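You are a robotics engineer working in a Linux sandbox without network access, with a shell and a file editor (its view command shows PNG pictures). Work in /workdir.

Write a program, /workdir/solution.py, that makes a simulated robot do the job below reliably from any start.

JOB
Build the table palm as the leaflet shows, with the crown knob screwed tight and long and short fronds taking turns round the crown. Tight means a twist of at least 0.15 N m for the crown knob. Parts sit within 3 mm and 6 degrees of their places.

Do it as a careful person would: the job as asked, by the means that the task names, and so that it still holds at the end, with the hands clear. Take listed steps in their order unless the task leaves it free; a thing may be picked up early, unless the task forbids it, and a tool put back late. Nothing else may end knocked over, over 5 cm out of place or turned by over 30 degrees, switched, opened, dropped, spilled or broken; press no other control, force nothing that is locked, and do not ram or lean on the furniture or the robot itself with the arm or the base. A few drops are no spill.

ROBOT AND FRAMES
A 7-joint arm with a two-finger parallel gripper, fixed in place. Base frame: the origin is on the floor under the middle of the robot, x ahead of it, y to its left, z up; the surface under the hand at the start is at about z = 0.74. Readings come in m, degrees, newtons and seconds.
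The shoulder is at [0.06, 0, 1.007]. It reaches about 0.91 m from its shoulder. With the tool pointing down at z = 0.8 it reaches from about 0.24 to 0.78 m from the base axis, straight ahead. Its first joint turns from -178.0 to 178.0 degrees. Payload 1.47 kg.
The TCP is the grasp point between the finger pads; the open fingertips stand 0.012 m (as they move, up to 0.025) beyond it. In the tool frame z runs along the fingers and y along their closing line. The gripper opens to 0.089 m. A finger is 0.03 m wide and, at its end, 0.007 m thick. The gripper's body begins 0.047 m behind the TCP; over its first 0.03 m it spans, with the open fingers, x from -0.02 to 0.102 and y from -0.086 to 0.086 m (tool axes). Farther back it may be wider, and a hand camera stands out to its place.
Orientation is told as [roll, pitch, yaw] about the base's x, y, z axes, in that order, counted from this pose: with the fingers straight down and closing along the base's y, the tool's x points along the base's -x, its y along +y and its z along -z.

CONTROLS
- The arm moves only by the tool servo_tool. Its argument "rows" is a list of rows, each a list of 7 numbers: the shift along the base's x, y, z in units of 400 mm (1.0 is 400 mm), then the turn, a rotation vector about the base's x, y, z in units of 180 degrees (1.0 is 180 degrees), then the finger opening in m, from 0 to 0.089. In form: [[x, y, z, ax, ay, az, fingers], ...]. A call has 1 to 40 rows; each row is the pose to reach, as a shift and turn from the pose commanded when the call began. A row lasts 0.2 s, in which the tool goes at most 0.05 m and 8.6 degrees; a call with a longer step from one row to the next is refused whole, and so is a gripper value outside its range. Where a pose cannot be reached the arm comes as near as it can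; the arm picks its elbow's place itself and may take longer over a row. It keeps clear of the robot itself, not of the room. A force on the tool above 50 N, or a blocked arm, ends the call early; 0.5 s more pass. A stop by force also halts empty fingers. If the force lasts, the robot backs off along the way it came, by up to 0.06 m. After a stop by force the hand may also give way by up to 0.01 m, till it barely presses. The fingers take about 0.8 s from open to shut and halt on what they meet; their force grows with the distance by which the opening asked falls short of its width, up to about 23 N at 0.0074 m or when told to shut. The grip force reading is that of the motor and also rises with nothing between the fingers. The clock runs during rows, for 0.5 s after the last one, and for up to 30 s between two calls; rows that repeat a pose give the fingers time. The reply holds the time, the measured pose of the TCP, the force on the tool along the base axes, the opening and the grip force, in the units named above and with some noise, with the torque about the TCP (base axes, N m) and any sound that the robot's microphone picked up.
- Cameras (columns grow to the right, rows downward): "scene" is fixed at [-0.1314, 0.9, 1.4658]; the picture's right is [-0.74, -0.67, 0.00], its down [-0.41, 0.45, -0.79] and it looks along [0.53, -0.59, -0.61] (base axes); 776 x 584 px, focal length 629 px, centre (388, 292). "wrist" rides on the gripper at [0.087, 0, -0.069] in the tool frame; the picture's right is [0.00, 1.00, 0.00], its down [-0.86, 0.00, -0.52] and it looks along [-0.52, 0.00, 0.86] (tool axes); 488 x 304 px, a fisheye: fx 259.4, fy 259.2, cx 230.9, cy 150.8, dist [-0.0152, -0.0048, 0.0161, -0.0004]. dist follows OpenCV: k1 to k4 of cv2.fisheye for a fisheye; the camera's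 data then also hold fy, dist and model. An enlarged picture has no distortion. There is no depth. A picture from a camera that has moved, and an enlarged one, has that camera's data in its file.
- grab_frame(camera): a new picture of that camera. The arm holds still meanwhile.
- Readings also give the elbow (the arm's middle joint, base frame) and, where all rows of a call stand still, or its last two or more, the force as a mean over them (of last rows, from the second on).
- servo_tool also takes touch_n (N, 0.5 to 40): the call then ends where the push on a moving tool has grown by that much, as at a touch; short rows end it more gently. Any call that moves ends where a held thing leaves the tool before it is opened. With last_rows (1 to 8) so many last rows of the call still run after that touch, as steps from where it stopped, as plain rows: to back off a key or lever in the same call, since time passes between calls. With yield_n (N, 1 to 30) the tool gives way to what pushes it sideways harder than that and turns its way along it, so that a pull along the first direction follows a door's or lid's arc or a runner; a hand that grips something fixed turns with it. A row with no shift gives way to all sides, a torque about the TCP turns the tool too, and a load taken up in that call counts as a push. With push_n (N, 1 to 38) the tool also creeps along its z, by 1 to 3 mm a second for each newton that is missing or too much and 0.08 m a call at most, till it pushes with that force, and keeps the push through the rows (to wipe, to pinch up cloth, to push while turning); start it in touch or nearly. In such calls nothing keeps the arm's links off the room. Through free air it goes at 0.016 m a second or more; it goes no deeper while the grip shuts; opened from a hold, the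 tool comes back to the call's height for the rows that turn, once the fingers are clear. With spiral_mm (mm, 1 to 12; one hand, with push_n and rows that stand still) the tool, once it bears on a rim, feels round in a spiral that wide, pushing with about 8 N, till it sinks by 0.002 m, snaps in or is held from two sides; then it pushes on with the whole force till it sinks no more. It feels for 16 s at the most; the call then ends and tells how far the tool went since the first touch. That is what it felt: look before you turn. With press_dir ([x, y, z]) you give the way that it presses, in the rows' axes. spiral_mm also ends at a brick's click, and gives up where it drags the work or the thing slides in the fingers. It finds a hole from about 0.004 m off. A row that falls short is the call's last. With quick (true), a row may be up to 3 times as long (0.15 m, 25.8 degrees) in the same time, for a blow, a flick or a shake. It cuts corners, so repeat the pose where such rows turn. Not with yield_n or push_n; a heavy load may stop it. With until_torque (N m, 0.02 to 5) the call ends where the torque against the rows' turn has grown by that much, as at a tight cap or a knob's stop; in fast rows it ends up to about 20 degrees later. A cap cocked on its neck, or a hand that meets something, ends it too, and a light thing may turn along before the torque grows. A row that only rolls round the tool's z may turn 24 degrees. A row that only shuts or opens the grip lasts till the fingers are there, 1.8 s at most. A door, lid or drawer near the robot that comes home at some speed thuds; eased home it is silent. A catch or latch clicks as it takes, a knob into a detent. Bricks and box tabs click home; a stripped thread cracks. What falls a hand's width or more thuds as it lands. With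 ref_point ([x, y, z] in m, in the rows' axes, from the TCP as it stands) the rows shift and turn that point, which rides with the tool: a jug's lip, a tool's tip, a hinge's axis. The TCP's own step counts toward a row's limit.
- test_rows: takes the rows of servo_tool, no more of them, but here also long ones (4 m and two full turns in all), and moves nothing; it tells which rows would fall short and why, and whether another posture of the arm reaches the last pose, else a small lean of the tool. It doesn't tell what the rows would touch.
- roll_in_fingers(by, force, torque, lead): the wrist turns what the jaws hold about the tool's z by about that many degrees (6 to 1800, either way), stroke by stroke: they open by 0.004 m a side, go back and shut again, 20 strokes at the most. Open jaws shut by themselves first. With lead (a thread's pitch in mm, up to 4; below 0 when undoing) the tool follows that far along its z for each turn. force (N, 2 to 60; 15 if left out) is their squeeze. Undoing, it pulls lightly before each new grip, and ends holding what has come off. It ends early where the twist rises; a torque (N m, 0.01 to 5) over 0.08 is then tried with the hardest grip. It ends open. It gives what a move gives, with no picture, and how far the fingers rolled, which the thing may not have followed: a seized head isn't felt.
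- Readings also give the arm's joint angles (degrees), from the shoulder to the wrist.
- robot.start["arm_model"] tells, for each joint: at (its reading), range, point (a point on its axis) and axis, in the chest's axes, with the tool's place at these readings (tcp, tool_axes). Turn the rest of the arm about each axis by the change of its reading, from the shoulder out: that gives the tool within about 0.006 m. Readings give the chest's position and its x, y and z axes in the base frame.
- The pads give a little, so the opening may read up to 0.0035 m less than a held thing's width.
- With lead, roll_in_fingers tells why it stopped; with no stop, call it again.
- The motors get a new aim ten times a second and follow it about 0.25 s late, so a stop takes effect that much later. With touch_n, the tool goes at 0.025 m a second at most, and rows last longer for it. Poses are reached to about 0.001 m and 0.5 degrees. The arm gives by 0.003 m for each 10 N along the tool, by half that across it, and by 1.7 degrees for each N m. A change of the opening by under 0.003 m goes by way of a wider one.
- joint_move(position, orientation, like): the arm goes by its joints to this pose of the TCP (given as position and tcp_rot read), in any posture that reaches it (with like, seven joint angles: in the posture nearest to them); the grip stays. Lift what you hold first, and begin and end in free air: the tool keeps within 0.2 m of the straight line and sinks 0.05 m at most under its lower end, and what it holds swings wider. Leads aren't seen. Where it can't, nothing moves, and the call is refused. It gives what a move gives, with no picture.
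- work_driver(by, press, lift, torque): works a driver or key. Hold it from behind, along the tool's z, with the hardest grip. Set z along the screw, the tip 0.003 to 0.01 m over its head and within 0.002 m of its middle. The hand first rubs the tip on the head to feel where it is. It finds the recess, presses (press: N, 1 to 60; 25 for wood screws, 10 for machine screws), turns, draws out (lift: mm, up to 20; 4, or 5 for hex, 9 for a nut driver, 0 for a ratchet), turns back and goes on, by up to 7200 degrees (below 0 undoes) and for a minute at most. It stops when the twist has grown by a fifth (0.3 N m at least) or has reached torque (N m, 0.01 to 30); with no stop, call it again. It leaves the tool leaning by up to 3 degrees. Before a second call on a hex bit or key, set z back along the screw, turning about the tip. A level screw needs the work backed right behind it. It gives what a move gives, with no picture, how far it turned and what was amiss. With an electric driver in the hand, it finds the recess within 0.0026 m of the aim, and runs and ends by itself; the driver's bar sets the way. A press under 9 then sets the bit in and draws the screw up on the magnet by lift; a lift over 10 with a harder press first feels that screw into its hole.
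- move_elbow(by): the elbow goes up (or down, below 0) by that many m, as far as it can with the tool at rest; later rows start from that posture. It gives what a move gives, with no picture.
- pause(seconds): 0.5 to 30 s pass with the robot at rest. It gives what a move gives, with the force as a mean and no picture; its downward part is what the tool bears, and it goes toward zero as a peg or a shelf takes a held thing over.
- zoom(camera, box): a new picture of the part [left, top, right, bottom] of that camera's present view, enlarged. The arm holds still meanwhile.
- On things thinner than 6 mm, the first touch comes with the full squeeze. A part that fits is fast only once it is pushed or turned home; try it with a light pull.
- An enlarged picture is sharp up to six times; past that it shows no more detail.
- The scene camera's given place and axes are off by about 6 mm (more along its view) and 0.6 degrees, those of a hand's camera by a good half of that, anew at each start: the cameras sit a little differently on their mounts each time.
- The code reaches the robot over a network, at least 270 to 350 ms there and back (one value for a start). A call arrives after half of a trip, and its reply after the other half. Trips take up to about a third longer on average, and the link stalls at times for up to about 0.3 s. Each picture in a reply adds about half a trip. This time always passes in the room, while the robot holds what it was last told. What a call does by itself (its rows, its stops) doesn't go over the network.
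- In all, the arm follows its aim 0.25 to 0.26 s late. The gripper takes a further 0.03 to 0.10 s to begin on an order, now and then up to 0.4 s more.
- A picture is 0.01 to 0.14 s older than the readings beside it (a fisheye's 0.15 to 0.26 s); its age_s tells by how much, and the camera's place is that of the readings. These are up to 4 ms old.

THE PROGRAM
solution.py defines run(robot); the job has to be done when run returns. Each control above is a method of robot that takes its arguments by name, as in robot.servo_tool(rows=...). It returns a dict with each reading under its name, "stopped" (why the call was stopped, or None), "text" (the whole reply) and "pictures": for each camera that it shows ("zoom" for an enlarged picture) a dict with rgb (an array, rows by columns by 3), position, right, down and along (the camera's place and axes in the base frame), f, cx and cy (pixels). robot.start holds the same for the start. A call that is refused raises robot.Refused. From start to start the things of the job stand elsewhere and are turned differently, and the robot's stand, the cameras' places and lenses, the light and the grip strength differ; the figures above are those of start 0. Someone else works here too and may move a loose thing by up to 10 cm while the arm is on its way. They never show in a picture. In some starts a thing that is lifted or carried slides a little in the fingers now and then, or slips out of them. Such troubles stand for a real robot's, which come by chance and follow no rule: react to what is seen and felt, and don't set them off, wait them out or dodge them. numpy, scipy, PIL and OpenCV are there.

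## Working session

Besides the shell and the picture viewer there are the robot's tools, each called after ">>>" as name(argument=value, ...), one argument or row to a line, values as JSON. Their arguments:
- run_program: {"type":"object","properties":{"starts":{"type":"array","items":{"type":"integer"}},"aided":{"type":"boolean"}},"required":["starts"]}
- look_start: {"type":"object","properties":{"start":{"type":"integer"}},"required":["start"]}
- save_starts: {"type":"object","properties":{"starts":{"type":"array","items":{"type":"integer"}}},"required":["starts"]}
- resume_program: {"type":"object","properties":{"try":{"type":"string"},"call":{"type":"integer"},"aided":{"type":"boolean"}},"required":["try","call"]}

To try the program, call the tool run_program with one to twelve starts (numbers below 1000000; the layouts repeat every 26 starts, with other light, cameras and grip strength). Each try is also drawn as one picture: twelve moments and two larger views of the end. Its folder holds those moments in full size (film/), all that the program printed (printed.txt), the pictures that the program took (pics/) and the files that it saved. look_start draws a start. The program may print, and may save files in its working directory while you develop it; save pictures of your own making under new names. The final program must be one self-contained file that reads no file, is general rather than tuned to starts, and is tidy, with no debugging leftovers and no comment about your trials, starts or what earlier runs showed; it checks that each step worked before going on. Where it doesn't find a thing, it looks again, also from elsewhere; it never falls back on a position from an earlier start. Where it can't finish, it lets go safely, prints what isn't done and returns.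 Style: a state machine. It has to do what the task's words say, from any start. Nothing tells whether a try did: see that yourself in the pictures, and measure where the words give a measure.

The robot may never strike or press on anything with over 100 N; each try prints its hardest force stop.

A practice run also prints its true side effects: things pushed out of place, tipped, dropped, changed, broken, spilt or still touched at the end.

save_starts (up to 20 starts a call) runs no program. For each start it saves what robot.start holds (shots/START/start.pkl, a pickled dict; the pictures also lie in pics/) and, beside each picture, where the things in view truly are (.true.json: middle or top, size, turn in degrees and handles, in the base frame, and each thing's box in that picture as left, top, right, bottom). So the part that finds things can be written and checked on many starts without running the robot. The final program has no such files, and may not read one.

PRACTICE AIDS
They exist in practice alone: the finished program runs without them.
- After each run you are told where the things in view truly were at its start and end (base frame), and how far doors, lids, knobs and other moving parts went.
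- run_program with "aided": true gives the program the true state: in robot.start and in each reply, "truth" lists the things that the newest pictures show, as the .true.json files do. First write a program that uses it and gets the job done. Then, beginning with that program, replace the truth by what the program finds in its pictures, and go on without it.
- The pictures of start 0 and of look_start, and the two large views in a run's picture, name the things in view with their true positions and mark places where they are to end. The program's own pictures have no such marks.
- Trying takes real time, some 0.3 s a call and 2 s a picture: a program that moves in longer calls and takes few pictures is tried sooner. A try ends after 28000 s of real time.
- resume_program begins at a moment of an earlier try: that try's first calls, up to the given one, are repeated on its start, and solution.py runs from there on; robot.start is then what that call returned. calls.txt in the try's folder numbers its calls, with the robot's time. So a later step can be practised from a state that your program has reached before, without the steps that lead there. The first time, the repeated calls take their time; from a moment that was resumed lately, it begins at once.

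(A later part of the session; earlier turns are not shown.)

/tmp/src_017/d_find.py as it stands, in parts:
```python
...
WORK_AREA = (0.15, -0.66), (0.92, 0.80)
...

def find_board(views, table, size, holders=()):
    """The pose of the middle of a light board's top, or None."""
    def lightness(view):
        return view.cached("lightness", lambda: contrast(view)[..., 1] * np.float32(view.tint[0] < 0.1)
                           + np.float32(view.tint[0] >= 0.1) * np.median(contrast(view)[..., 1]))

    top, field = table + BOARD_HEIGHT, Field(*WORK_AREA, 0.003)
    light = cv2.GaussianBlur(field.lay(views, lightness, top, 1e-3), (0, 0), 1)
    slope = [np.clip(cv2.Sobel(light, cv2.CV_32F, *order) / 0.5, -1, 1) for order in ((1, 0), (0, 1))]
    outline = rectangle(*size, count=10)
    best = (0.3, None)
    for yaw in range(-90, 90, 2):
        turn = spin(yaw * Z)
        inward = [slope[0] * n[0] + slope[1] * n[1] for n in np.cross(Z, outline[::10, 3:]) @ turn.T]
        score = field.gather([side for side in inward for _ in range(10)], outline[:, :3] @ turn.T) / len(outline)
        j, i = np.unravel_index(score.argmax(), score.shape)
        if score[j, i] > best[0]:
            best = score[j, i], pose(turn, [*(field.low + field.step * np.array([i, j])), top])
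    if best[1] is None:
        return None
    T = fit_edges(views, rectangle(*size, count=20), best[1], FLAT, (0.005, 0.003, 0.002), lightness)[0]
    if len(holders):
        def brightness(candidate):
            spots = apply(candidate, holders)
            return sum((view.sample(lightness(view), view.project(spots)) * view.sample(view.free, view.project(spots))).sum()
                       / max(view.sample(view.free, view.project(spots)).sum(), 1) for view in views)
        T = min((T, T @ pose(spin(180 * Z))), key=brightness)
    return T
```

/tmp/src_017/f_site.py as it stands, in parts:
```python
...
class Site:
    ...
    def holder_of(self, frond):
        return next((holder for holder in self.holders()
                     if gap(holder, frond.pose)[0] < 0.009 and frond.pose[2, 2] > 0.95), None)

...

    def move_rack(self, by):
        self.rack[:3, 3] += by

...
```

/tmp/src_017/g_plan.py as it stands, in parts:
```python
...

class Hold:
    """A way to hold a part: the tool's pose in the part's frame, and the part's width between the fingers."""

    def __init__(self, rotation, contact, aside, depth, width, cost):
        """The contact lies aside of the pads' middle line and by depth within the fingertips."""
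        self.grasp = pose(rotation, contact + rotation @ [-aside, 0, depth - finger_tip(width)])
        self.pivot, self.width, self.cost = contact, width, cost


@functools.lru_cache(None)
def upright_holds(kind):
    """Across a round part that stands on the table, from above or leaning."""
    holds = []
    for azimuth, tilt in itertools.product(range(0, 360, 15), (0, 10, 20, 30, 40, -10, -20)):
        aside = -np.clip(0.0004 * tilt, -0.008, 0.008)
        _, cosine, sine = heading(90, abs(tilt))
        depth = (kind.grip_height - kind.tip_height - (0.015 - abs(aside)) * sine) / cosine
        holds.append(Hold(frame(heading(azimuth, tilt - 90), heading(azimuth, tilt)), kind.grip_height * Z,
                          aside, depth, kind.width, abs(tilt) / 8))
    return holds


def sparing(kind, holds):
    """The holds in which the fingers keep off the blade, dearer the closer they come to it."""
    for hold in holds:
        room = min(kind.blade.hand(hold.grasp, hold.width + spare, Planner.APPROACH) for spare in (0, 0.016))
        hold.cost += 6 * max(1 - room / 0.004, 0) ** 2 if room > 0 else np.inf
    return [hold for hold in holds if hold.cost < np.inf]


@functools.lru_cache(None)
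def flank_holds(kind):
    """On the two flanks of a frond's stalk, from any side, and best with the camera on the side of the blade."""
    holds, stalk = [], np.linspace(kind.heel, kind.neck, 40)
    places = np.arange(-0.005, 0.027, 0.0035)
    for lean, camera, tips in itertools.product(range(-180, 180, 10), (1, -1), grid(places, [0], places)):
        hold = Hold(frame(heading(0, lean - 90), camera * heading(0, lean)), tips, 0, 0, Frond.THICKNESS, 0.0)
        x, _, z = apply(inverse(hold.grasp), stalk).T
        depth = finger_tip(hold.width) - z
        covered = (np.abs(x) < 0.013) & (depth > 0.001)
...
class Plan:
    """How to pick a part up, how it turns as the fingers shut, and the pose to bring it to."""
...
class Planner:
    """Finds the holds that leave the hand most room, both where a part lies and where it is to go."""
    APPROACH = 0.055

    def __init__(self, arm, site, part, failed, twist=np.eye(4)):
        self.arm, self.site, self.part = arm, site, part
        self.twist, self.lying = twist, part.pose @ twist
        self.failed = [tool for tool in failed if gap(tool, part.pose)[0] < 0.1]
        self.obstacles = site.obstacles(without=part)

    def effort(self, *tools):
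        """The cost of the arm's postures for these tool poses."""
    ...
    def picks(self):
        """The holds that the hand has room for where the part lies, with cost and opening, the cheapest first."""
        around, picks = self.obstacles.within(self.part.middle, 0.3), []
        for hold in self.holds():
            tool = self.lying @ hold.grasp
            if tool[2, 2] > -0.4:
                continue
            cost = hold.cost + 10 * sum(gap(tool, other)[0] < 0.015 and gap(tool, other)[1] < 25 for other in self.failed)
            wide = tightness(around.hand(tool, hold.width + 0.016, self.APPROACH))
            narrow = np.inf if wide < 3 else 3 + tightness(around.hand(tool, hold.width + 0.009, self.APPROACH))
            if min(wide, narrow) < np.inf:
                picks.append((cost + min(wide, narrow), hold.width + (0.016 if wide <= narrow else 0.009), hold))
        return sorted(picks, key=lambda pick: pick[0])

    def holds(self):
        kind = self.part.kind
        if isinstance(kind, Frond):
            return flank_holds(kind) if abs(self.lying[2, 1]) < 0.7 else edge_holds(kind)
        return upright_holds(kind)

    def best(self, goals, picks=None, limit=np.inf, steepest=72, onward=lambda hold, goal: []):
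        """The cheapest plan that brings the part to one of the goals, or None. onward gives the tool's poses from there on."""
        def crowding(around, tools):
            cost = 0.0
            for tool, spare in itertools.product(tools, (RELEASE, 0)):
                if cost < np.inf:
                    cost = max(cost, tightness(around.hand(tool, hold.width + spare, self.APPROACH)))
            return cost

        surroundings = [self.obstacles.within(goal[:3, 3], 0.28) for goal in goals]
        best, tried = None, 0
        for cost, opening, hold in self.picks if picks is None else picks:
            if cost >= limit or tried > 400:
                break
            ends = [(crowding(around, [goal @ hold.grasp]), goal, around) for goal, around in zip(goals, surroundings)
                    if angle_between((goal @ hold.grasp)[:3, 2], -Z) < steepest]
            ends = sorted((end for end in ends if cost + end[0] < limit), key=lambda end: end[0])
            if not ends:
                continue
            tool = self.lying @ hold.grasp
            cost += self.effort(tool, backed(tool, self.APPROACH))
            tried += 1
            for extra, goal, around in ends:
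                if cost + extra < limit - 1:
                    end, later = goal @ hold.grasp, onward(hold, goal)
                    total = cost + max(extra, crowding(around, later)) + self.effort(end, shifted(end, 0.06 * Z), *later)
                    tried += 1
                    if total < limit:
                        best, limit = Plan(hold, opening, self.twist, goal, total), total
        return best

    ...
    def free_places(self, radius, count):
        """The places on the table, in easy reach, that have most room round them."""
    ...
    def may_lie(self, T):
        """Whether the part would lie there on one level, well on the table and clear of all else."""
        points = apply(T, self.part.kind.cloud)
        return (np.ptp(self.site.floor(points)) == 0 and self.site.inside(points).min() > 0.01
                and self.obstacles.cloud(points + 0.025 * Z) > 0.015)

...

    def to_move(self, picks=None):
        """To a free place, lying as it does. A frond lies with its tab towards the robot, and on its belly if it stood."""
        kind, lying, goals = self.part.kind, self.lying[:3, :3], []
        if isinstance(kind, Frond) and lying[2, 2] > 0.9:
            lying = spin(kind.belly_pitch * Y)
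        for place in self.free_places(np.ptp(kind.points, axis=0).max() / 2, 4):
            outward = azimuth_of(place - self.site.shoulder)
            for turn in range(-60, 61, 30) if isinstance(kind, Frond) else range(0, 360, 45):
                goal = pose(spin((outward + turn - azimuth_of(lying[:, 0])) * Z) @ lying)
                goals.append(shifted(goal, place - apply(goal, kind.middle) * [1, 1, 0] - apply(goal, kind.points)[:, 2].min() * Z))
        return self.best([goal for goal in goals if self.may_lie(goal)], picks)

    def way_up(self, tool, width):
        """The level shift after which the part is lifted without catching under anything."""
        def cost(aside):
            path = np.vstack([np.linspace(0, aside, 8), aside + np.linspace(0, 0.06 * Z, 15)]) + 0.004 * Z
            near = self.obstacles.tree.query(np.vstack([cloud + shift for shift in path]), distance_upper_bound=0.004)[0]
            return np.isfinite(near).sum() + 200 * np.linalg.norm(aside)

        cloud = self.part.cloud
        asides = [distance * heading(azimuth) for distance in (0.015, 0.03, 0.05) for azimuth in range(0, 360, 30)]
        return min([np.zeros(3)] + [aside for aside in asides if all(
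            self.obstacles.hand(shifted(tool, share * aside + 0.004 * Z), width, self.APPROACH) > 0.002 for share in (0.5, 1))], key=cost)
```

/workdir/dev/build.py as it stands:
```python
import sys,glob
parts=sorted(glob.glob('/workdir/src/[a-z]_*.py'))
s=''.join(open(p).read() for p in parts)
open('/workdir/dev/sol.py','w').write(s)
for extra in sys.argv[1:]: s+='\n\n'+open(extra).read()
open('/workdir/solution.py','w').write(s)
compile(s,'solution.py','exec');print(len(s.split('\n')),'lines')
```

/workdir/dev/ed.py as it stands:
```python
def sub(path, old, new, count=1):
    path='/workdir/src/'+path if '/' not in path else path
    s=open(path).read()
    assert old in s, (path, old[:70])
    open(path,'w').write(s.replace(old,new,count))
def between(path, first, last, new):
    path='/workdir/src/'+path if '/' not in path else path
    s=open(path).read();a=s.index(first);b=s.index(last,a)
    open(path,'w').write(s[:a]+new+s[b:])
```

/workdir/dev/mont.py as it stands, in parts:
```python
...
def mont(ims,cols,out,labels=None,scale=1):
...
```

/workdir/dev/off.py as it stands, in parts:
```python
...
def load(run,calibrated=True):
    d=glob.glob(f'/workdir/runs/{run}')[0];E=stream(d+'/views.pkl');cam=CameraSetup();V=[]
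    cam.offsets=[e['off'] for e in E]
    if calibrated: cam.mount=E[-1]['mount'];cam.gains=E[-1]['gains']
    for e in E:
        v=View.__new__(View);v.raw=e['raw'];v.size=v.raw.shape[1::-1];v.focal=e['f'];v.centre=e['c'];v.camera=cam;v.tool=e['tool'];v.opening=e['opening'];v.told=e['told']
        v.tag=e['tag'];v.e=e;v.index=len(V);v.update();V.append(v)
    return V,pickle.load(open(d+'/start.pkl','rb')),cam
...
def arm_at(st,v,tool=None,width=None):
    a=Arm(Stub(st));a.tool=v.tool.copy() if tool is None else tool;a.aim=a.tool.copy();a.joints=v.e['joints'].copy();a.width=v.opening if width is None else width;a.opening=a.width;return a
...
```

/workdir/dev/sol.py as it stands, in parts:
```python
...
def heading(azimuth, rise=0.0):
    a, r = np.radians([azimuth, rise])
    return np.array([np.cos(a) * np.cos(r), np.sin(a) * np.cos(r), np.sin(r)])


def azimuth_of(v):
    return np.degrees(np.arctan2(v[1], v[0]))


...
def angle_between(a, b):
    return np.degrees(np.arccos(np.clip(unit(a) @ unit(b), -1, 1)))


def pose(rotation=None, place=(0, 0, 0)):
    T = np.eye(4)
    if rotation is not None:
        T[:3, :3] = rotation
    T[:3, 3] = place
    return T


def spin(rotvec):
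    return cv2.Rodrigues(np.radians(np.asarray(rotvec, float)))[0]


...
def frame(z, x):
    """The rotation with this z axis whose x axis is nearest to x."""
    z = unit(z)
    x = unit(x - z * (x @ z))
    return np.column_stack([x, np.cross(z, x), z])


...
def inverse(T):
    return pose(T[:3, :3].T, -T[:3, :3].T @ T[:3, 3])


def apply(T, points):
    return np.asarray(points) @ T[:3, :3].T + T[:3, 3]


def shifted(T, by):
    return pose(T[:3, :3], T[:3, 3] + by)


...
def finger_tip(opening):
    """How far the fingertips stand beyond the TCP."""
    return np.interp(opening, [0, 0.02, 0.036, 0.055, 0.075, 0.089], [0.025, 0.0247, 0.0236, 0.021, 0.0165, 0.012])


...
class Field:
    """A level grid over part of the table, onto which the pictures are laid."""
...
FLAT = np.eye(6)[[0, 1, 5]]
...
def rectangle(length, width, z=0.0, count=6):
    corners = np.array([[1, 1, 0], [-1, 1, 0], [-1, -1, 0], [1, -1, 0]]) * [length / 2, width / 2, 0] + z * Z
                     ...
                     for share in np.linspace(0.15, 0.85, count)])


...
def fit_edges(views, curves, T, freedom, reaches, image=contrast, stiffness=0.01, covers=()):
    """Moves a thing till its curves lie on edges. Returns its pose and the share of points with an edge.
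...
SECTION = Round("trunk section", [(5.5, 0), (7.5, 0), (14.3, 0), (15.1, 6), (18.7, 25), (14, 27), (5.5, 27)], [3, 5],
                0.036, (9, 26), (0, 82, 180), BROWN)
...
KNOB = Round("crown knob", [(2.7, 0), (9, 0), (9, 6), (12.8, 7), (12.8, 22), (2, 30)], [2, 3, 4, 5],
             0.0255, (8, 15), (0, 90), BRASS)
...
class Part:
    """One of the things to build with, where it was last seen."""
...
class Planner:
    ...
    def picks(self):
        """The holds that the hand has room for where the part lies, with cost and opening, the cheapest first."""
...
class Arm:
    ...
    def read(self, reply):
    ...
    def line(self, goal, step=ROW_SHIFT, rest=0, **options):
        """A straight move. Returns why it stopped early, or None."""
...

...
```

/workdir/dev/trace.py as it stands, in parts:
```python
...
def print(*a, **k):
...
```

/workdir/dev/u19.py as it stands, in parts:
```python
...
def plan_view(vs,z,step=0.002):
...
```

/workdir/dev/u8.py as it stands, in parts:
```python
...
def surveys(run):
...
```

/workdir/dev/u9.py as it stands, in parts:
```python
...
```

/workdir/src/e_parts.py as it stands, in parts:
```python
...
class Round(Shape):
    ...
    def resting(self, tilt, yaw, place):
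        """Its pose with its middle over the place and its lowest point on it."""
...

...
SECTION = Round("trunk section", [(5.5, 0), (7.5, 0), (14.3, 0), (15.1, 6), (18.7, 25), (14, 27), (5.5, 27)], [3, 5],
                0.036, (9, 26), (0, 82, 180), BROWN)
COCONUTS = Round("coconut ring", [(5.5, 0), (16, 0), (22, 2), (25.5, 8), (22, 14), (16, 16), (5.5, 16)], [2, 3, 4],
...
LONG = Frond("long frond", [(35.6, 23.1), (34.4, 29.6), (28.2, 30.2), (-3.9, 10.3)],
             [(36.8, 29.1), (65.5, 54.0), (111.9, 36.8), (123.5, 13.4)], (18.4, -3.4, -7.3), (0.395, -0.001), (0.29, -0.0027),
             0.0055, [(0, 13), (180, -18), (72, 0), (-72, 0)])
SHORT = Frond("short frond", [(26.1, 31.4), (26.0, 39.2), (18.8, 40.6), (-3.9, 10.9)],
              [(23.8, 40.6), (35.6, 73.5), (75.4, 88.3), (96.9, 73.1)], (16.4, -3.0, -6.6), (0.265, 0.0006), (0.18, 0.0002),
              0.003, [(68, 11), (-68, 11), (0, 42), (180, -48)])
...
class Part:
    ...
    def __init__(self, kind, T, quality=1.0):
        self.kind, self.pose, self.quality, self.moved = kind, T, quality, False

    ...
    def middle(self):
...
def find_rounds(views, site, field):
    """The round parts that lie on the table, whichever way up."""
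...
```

View /workdir/dev/o.png

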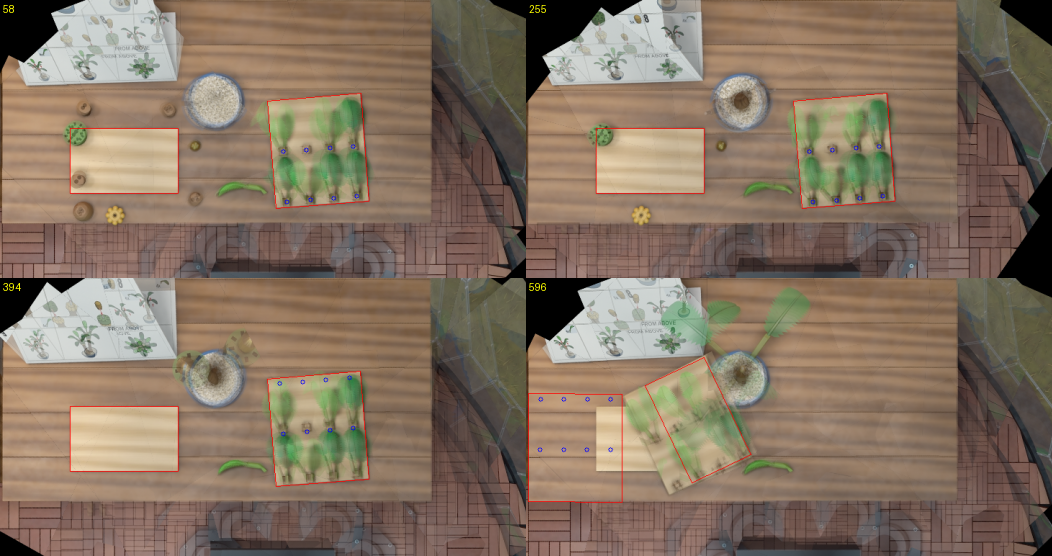

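```bash
cd /workdir; export OMP_NUM_THREADS=1; python - <<'E'
import sys;sys.path.insert(0,'dev')
from ed import *
f='src/d_find.py'
sub(f,'def find_board(views, table, size, holders=()):','def find_board(views, table, size):')
s=open(f).read();a=s.index('    T = fit_edges(views, rectangle(*size, count=20), best[1]')
open(f,'w').write(s[:a]+'    return fit_edges(views, rectangle(*size, count=20), best[1], FLAT, (0.005, 0.003, 0.002), lightness)[0]\n')
f='src/e_parts.py'
sub(f,'0.036, (9, 26), (0, 82, 180)','0.036, (9, 24), (0, 82, 180)')
sub(f,'self.kind, self.pose, self.quality, self.moved = kind, T, quality, False','self.kind, self.pose, self.quality = kind, T, quality\n        self.moved = self.inspected = False')
f='src/f_site.py'
sub(f,'''    def move_rack(self, by):''','''    def set_rack(self, T):
        """Of the two ways round, takes the one with more fronds in the holders, else the one nearer to the last."""
        def fit(candidate):
            self.rack = candidate
            return sum(self.holder_of(part) is not None for part in self.loose if part.kind in (LONG, SHORT)), candidate[:3, 0] @ last

        last = X if self.rack is None else self.rack[:3, 0]
        self.rack = max(T, T @ pose(spin(180 * Z)), key=fit)

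    def move_rack(self, by):''')
f='src/g_plan.py'
between(f,'class Hold:','def sparing(','''class Hold:
    """A way to hold a part: the tool's pose in the part's frame, and the part's width between the fingers."""

    def __init__(self, rotation, contact, aside, depth, width, cost, about=0):
        """The contact lies aside of the pads' middle line and by depth within the fingertips.

        A round part is held alike from all sides: about tells from which, and its goals are meant for the plain hold.
        """
        self.plain = pose(rotation, contact + rotation @ [-aside, 0, depth - finger_tip(width)])
        self.grasp = pose(spin(about * Z)) @ self.plain
        self.pivot, self.width, self.cost = contact, width, cost


def leaning(tilt):
    """The tool leaning from straight down, with the camera on its upper side for a tilt above 0."""
    return frame(heading(0, tilt - 90), heading(0, tilt))


@functools.lru_cache(None)
def upright_holds(kind):
    """Across a round part that stands on the table, from above or leaning."""
    holds = []
    for azimuth, tilt in itertools.product(range(0, 360, 15), (0, 10, 20, 30, 40, -10, -20)):
        aside = -np.clip(0.0004 * tilt, -0.008, 0.008)
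        _, cosine, sine = heading(90, abs(tilt))
        depth = (kind.grip_height - kind.tip_height - (0.015 - abs(aside)) * sine) / cosine
        holds.append(Hold(leaning(tilt), kind.grip_height * Z, aside, depth, kind.width, abs(tilt) / 8, azimuth))
    return holds


@functools.lru_cache(None)
def turning_holds(kind):
    """Across a round part from any direction, so that the wrist can tip it about the closing line."""
    return [Hold(leaning(tilt), kind.grip_height * Z, aside, depth, kind.width, 300 * (0.014 - depth + abs(aside)), azimuth)
            for azimuth, tilt, aside, depth in itertools.product(
                range(0, 360, 15), range(-180, 180, 10), (-0.009, 0, 0.009), (0.005, 0.014))]


''')
sub(f,'''    def __init__(self, arm, site, part, failed, twist=np.eye(4)):
        self.arm, self.site, self.part = arm, site, part
''','''    def __init__(self, arm, site, part, failed=(), twist=np.eye(4), holds=None):
        self.arm, self.site, self.part, self.holds = arm, site, part, holds
''')
sub(f,'''        for hold in self.holds():
            tool = self.lying @ hold.grasp
            if tool[2, 2] > -0.4:
                continue
''','''        for hold in self.holds or self.usual_holds():
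            tool = self.lying @ hold.grasp
            if tool[2, 2] > -0.3 or (self.holds and abs(tool[2, 1]) > 0.2):
                continue
''')
sub(f,'    def holds(self):','    def usual_holds(self):')
sub(f,'''            ends = [(crowding(around, [goal @ hold.grasp]), goal, around) for goal, around in zip(goals, surroundings)
                    if angle_between((goal @ hold.grasp)[:3, 2], -Z) < steepest]
''','''            ends = [(crowding(surroundings[k], [goals[k] @ hold.plain]), goals[k], surroundings[k])
                    for k in np.flatnonzero(downs @ hold.plain[:3, 2] > np.cos(np.radians(steepest)))]
''')
sub(f,'''        best, tried = None, 0
''','''        best, tried, downs = None, 0, np.reshape([-goal[2, :3] for goal in goals], (-1, 3))
''')
sub(f,'end, later = goal @ hold.grasp, onward(hold, goal)','end, later = goal @ hold.plain, onward(hold, goal)')
sub(f,'Plan(hold, opening, self.twist, goal, total), total','Plan(hold, opening, self.twist, end @ inverse(hold.grasp), total), total')
between(f,'    def to_move(','    def way_up(','''    def to_stand(self, picks=None):
        """A round part to a free place, so nearly upright that it settles so; else onto its side, as a first step."""
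        kind, places = self.part.kind, self.free_places(0.04, 3)
        steps = [((0,), 20), ((15, -15), 25), ((0, 15, -15) if kind.width < 1.5 * kind.height else (30, -30), np.inf)]
        if self.part.tilt > 150 or not self.part.moved:
            steps.append(((kind.tilts[1], -kind.tilts[1]), np.inf))
        for tilts, limit in steps:
            goals = [kind.resting(tilt, azimuth_of(place - self.site.shoulder) + turn, place + self.DROP * Z)
                     for place, tilt, turn in itertools.product(places, tilts, range(0, 360, 45))]
            plan = self.best(goals, picks, limit)
            if plan is not None:
                return plan
        return None

    def to_move(self, picks=None):
        """To a free place. A frond lies as it does, or on its belly if it stood, with its tab towards the robot."""
        kind, lying, goals = self.part.kind, self.lying[:3, :3], []
        if isinstance(kind, Round):
            return self.to_stand(picks)
        if lying[2, 2] > 0.9:
            lying = spin(kind.belly_pitch * Y)
        for place, turn in itertools.product(self.free_places(np.ptp(kind.points, axis=0).max() / 2, 4), range(-60, 61, 30)):
            goal = pose(spin((azimuth_of(place - self.site.shoulder) + turn - azimuth_of(lying[:, 0])) * Z) @ lying)
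            goals.append(shifted(goal, place - apply(goal, kind.middle) * [1, 1, 0] - apply(goal, kind.points)[:, 2].min() * Z))
        return self.best([goal for goal in goals if self.may_lie(goal)], picks)

''')
sub(f,'    APPROACH = 0.055\n','    APPROACH, DROP = 0.055, 0.007\n')
E
python dev/build.py; cat > dev/u20.py <<'E'
import sys;sys.path.insert(0,'/workdir/dev')
from u9 import *
def desc(pl,part):
    if pl is None: return 'NONE'
    h=pl.hold;a=part.pose@h.grasp;b=pl.goal@h.grasp
    return f"c{pl.cost:.0f} pick {angle_between(a[:3,2],-Z)*np.sign(a[2,0]):.0f} put {angle_between(b[:3,2],-Z)*np.sign(b[2,0]):.0f} -> tilt {angle_between(pl.goal[:3,2],Z):.0f} hc{h.cost:.1f} at {pl.goal[:2,3].round(2)}"
for run in sys.argv[1:]:
    V,st,cam=load(run);vs,site,truth,call=surveys(run)[-1];site.loose=[p for p in site.loose if isinstance(p.kind,Frond)];arm=arm_at(st,V[-1])
    site.loose+=find_rounds(vs,site,Field(*WORK_AREA,0.002))
    for part in site.loose:
        if isinstance(part.kind,Round) and part.tilt>25:
            t0=time.time();pl=Planner(arm,site,part,holds=turning_holds(part.kind)).to_move()
            print(run[-2:],part.kind.name[-7:],round(part.tilt),part.middle[:2].round(2),desc(pl,part),f'{time.time()-t0:.0f}s',flush=True)
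E
(python dev/u20.py 018_start5{2,3,4,5} > /tmp/a.txt &  python dev/u20.py 018_start{56,58,61,62} > /tmp/b.txt; wait); cat /tmp/a.txt /tmp/b.txt
```

```text
2399 lines
52 nk foot 178 [0.46 0.  ] c2 pick 2 put 60 -> tilt 120 hc0.0 at [0.56 0.39] 4s
52 section 84 [0.29 0.77] c19 pick 26 put 28 -> tilt 82 hc5.4 at [0.51 0.44] 2s
52 nk foot 117 [0.3 0.8] c9 pick -37 put 65 -> tilt 15 hc2.7 at [0.42 0.4 ] 1s
53 crown 179 [0.51 0.29] c9 pick -29 put 60 -> tilt 90 hc5.4 at [0.43 0.5 ] 5s
53 section 82 [0.4  0.39] c4 pick -12 put 70 -> tilt 0 hc0.0 at [0.44 0.49] 1s
53 section 82 [0.52 0.44] c5 pick -12 put 70 -> tilt 0 hc0.0 at [0.45 0.5 ] 1s
53 wn knob 91 [0.54 0.35] NONE 2s
54 nk foot 121 [0.37 0.7 ] NONE 1s
54 nk foot 121 [0.31 0.7 ] NONE 1s
54 nk foot 120 [0.49 0.7 ] NONE 1s
54 crown 180 [0.45 0.46] c6 pick -20 put 70 -> tilt 90 hc2.7 at [0.41 0.46] 3s
54 nk foot 121 [0.46 0.7 ] NONE 1s
54 section 179 [0.41 0.34] NONE 1s
54 section 180 [0.5  0.34] NONE 1s
54 section 81 [0.41 0.3 ] NONE 1s
54 nk foot 120 [0.52 0.7 ] NONE 1s
54 nk foot 120 [0.55 0.7 ] NONE 1s
54 nk foot 120 [0.43 0.7 ] NONE 1s
54 section 77 [0.62 0.4 ] NONE 1s
55 ut ring 87 [0.66 0.69] NONE 2s
55 section 82 [0.47 0.45] c4 pick -12 put 70 -> tilt 0 hc0.0 at [0.48 0.43] 1s
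55 section 179 [0.35 0.52] NONE 1s
55 wn knob 88 [0.35 0.49] c10 pick 58 put -30 -> tilt 0 hc5.4 at [0.47 0.35] 0s
56 nk foot 116 [0.44 0.66] c7 pick -36 put 65 -> tilt 15 hc2.7 at [0.38 0.41] 2s
56 section 81 [0.49 0.14] NONE 2s
56 crown 90 [0.56 0.44] NONE 2s
56 section 82 [0.24 0.12] c3 pick -22 put 60 -> tilt 0 hc2.7 at [0.42 0.35] 1s
56 section 81 [0.44 0.11] NONE 1s
56 section 80 [0.59 0.47] NONE 1s
58 section 84 [0.31 0.61] c4 pick -4 put 65 -> tilt 15 hc2.7 at [0.39 0.4 ] 1s
58 wn knob 90 [0.29 0.49] c19 pick -10 put 65 -> tilt 15 hc5.4 at [0.4  0.44] 1s
61 nk foot 119 [0.48 0.21] NONE 1s
61 section 178 [0.4  0.53] NONE 2s
61 section 83 [0.56 0.36] c5 pick -33 put 50 -> tilt 0 hc2.7 at [0.61 0.32] 1s
61 crown 89 [0.44 0.2 ] c8 pick -30 put 60 -> tilt 0 hc2.7 at [0.42 0.26] 1s
61 section 83 [0.56 0.25] c12 pick -13 put 55 -> tilt 15 hc2.7 at [0.55 0.27] 1s
61 wn knob 89 [0.41 0.49] c22 pick -19 put 55 -> tilt 15 hc5.4 at [0.47 0.49] 1s
62 nk foot 179 [0.62 0.07] c2 pick 1 put 60 -> tilt 120 hc0.0 at [0.37 0.32] 8s
62 crown 173 [0.49 0.04] c11 pick 33 put -50 -> tilt 90 hc5.4 at [0.37 0.34] 2s
62 section 82 [0.38 0.19] c4 pick -12 put 70 -> tilt 0 hc0.0 at [0.38 0.33] 1s
62 section 179 [0.6  0.39] NONE 1s
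62 nk foot 120 [0.66 0.75] NONE 6s
62 section 178 [0.41 0.43] c25 pick -28 put 68 -> tilt 82 hc5.4 at [0.37 0.34] 2s
```

```bash
cd /workdir; export OMP_NUM_THREADS=1; cat > dev/u21.py <<'E'
import sys;sys.path.insert(0,'/workdir/dev')
from u19 import *
import os
def scene(run):
    V,st,cam=load(run);vs,site,truth,call=surveys(run)[-1];site.loose=[p for p in site.loose if isinstance(p.kind,Frond)];arm=arm_at(st,V[-1]);c=f'/tmp/sc_{run}.pkl'
    if not os.path.exists(c): pickle.dump([(p.kind.name,p.pose) for p in find_rounds(vs,site,Field(*WORK_AREA,0.002)) if p.quality>0.92 or p.kind is KNOB or any(np.linalg.norm(p.middle-t['centre'])<0.01 for t in truth)],open(c,'wb'))
    site.loose+=[Part(KINDS[n],T) for n,T in pickle.load(open(c,'rb'))];return vs,site,arm
if __name__=='__main__':
  ims=[]
  for s in (53,54,56,61):
    vs,site,arm=scene(f'018_start{s}');f,im=plan_view(vs,site.table+0.015,0.001);im=np.ascontiguousarray(im.transpose(1,0,2)[::-1,::-1]);ims.append(im[220:600,250:770])
    for part in site.loose:
        if isinstance(part.kind,Round) and part.tilt>25:
            P=Planner(arm,site,part,holds=turning_holds(part.kind));pl=P.to_move()
            if pl is None: print(s,part.kind.name,round(part.tilt),part.middle.round(3),len(P.picks),sorted({round(angle_between((part.pose@h.grasp)[:3,2],-Z)*np.sign((part.pose@h.grasp)[2,0])) for c,o,h in P.picks}),[round(p[0]) for p in P.picks[:3]])
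  mont(ims,2,'dev/o.png',['53','54','56','61'])
E
python dev/u21.py
```

```text
53 crown knob 91 [0.541 0.351 0.761] 0 [] []
54 trunk foot 121 [0.367 0.704 0.76 ] 0 [] []
54 trunk foot 121 [0.314 0.703 0.761] 0 [] []
54 trunk section 179 [0.412 0.341 0.762] 28 [-1, 1] [15, 15, 15]
54 trunk section 180 [0.499 0.341 0.753] 0 [] []
54 trunk section 81 [0.412 0.305 0.764] 0 [] []
56 trunk section 81 [0.486 0.143 0.756] 0 [] []
56 trunk section 81 [0.443 0.113 0.756] 0 [] []
61 trunk foot 119 [0.484 0.209 0.76 ] 0 [] []
61 trunk section 178 [0.397 0.531 0.76 ] 0 [] []
```

View /workdir/dev/o.png

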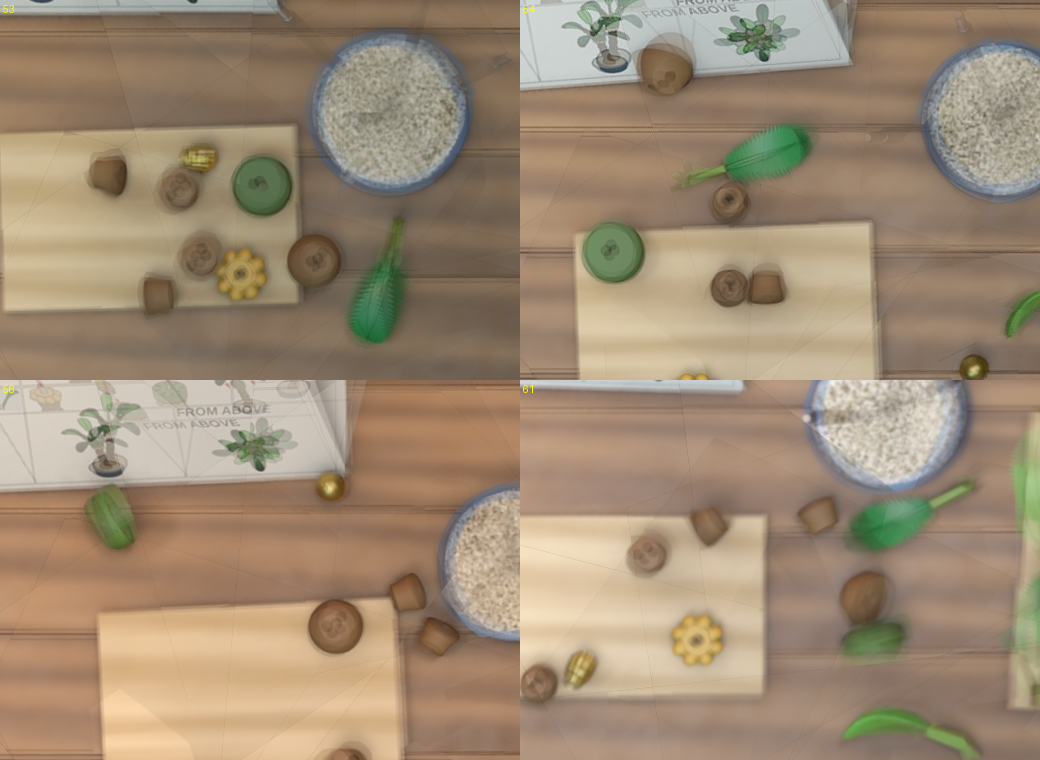

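```bash
cd /workdir; export OMP_NUM_THREADS=1; python - <<'E'
import sys;sys.path.insert(0,'dev')
from ed import *
f='src/g_plan.py'
between(f,'def turning_holds(','def sparing(','''def turning_holds(kind):
    """Across a round part from any direction, so that the wrist can tip it; or on its two faces, to get it out of a corner."""
    contacts = [(kind.grip_height, kind.width, 0)] + [(0.014, 0.034, 3)] * (kind is SECTION)
    holds = [(leaning(tilt), height * Z, aside, depth, width, cost + 300 * (0.014 - depth + abs(aside)))
             for (height, width, cost), tilt, aside, depth in itertools.product(
                 contacts, range(-180, 180, 10), (-0.009, 0, 0.009), (0.005, 0.014))]
    holds += [(frame(side * X, camera * Y), kind.middle, 0, depth, kind.height, 8 - 300 * depth)
              for side, camera, depth in itertools.product((1, -1), (1, -1), (-0.004, 0.002, 0.008))]
    return [Hold(*hold, azimuth) for hold in holds for azimuth in range(0, 360, 15)]


''')
sub(f,'''            if tool[2, 2] > -0.3 or (self.holds and abs(tool[2, 1]) > 0.2):
                continue
            cost = hold.cost + 10 * sum(''','''            if tool[2, 2] > -0.3 or (self.holds and abs(tool[2, 1]) > 0.55):
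                continue
            cost = hold.cost + 20 * abs(tool[2, 1]) * bool(self.holds) + 10 * sum(''')
between(f,'        steps = [((0,), 20)','        return None\n\n    def to_move','''        most = 15 if kind.width < 1.5 * kind.height else 30
        steps = [((0,), 18, 62), ((15, -15), 22, 62), ((0, most, -most), np.inf, 72)]
        if self.part.tilt > 150 or not self.part.moved:
            steps += [((kind.tilts[1], -kind.tilts[1]), limit, steepest) for limit, steepest in ((22, 62), (np.inf, 72))]
        for tilts, limit, steepest in steps:
            goals = [kind.resting(tilt, azimuth_of(place - self.site.shoulder) + turn, place + self.DROP * Z)
                     for place, tilt, turn in itertools.product(places, tilts, range(0, 360, 45))]
            plan = self.best(goals, picks, limit, steepest)
            if plan is not None:
                return plan
''')
E
python dev/build.py; cat > dev/u20.py <<'E'
import sys;sys.path.insert(0,'/workdir/dev')
from u21 import *
def desc(pl,part):
    if pl is None: return 'NONE'
    h=pl.hold;a=part.pose@h.grasp;b=pl.goal@h.grasp
    return f"c{pl.cost:.0f} {angle_between(a[:3,2],-Z)*np.sign(a[2,0]):.0f}/{angle_between(b[:3,2],-Z)*np.sign(b[2,0]):.0f} >{angle_between(pl.goal[:3,2],Z):.0f} w{h.width*1000:.0f}"
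for run in sys.argv[1:]:
    vs,site,arm=scene(run);out=[]
    for part in site.loose:
        if isinstance(part.kind,Round) and part.tilt>25:
            t0=time.time();P=Planner(arm,site,part,holds=turning_holds(part.kind));pl=P.to_move()
            out.append(f"{part.kind.name[-4:]}{round(part.tilt)} {desc(pl,part)} {'' if pl else (len(P.picks),part.middle[:2].round(2))} {time.time()-t0:.0f}s")
    print(run[-2:],' | '.join(out),flush=True)
E
(python dev/u20.py 018_start5{2,3,4,5} > /tmp/a.txt &  python dev/u20.py 018_start{56,58,61,62} > /tmp/b.txt; wait); cat /tmp/a.txt /tmp/b.txt
```

```text
2404 lines
52 foot178 c2 2/60 >120 w53  4s | tion84 c5 26/28 >82 w36  28s
53 rown179 c9 -29/60 >90 w58  5s | tion82 c4 -22/60 >0 w36  2s | tion82 c7 -22/60 >0 w36  3s | knob91 c12 -30/-0 >90 w30  4s
54 foot121 c22 -31/0 >30 w26  3s | foot121 c22 -31/0 >30 w26  3s | rown180 c8 -30/60 >90 w58  4s | tion179 c10 -40/58 >82 w34  4s | tion180 c12 -30/68 >82 w34  3s | tion81 c11 9/0 >82 w27  3s
55 ring87 NONE (138, array([0.66, 0.69])) 15s | tion82 c4 -22/60 >0 w36  1s | tion179 c15 61/-38 >82 w34  3s | knob88 c10 58/-30 >0 w26  1s
56 tion81 c26 -15/65 >15 w36  4s | rown90 c15 -25/55 >15 w58  1s | tion82 c3 -22/60 >0 w36  1s | tion81 c15 -11/55 >15 w34  2s
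58 tion84 c4 -4/65 >15 w36  7s | knob90 c20 -10/65 >15 w26  2s
61 foot119 c24 -33/-60 >30 w26  3s | tion178 c14 59/-38 >82 w34  5s | tion83 c5 -33/50 >0 w36  2s | rown89 c9 -30/60 >0 w58  2s | tion83 c12 -13/55 >15 w36  2s | knob89 c22 -19/55 >15 w26  1s
62 foot179 c2 1/60 >120 w53  8s | rown173 c11 33/-50 >90 w58  2s | tion82 c4 -22/60 >0 w36  2s | tion179 c14 61/-38 >82 w34  3s | tion178 c8 -38/58 >82 w34  5s
```

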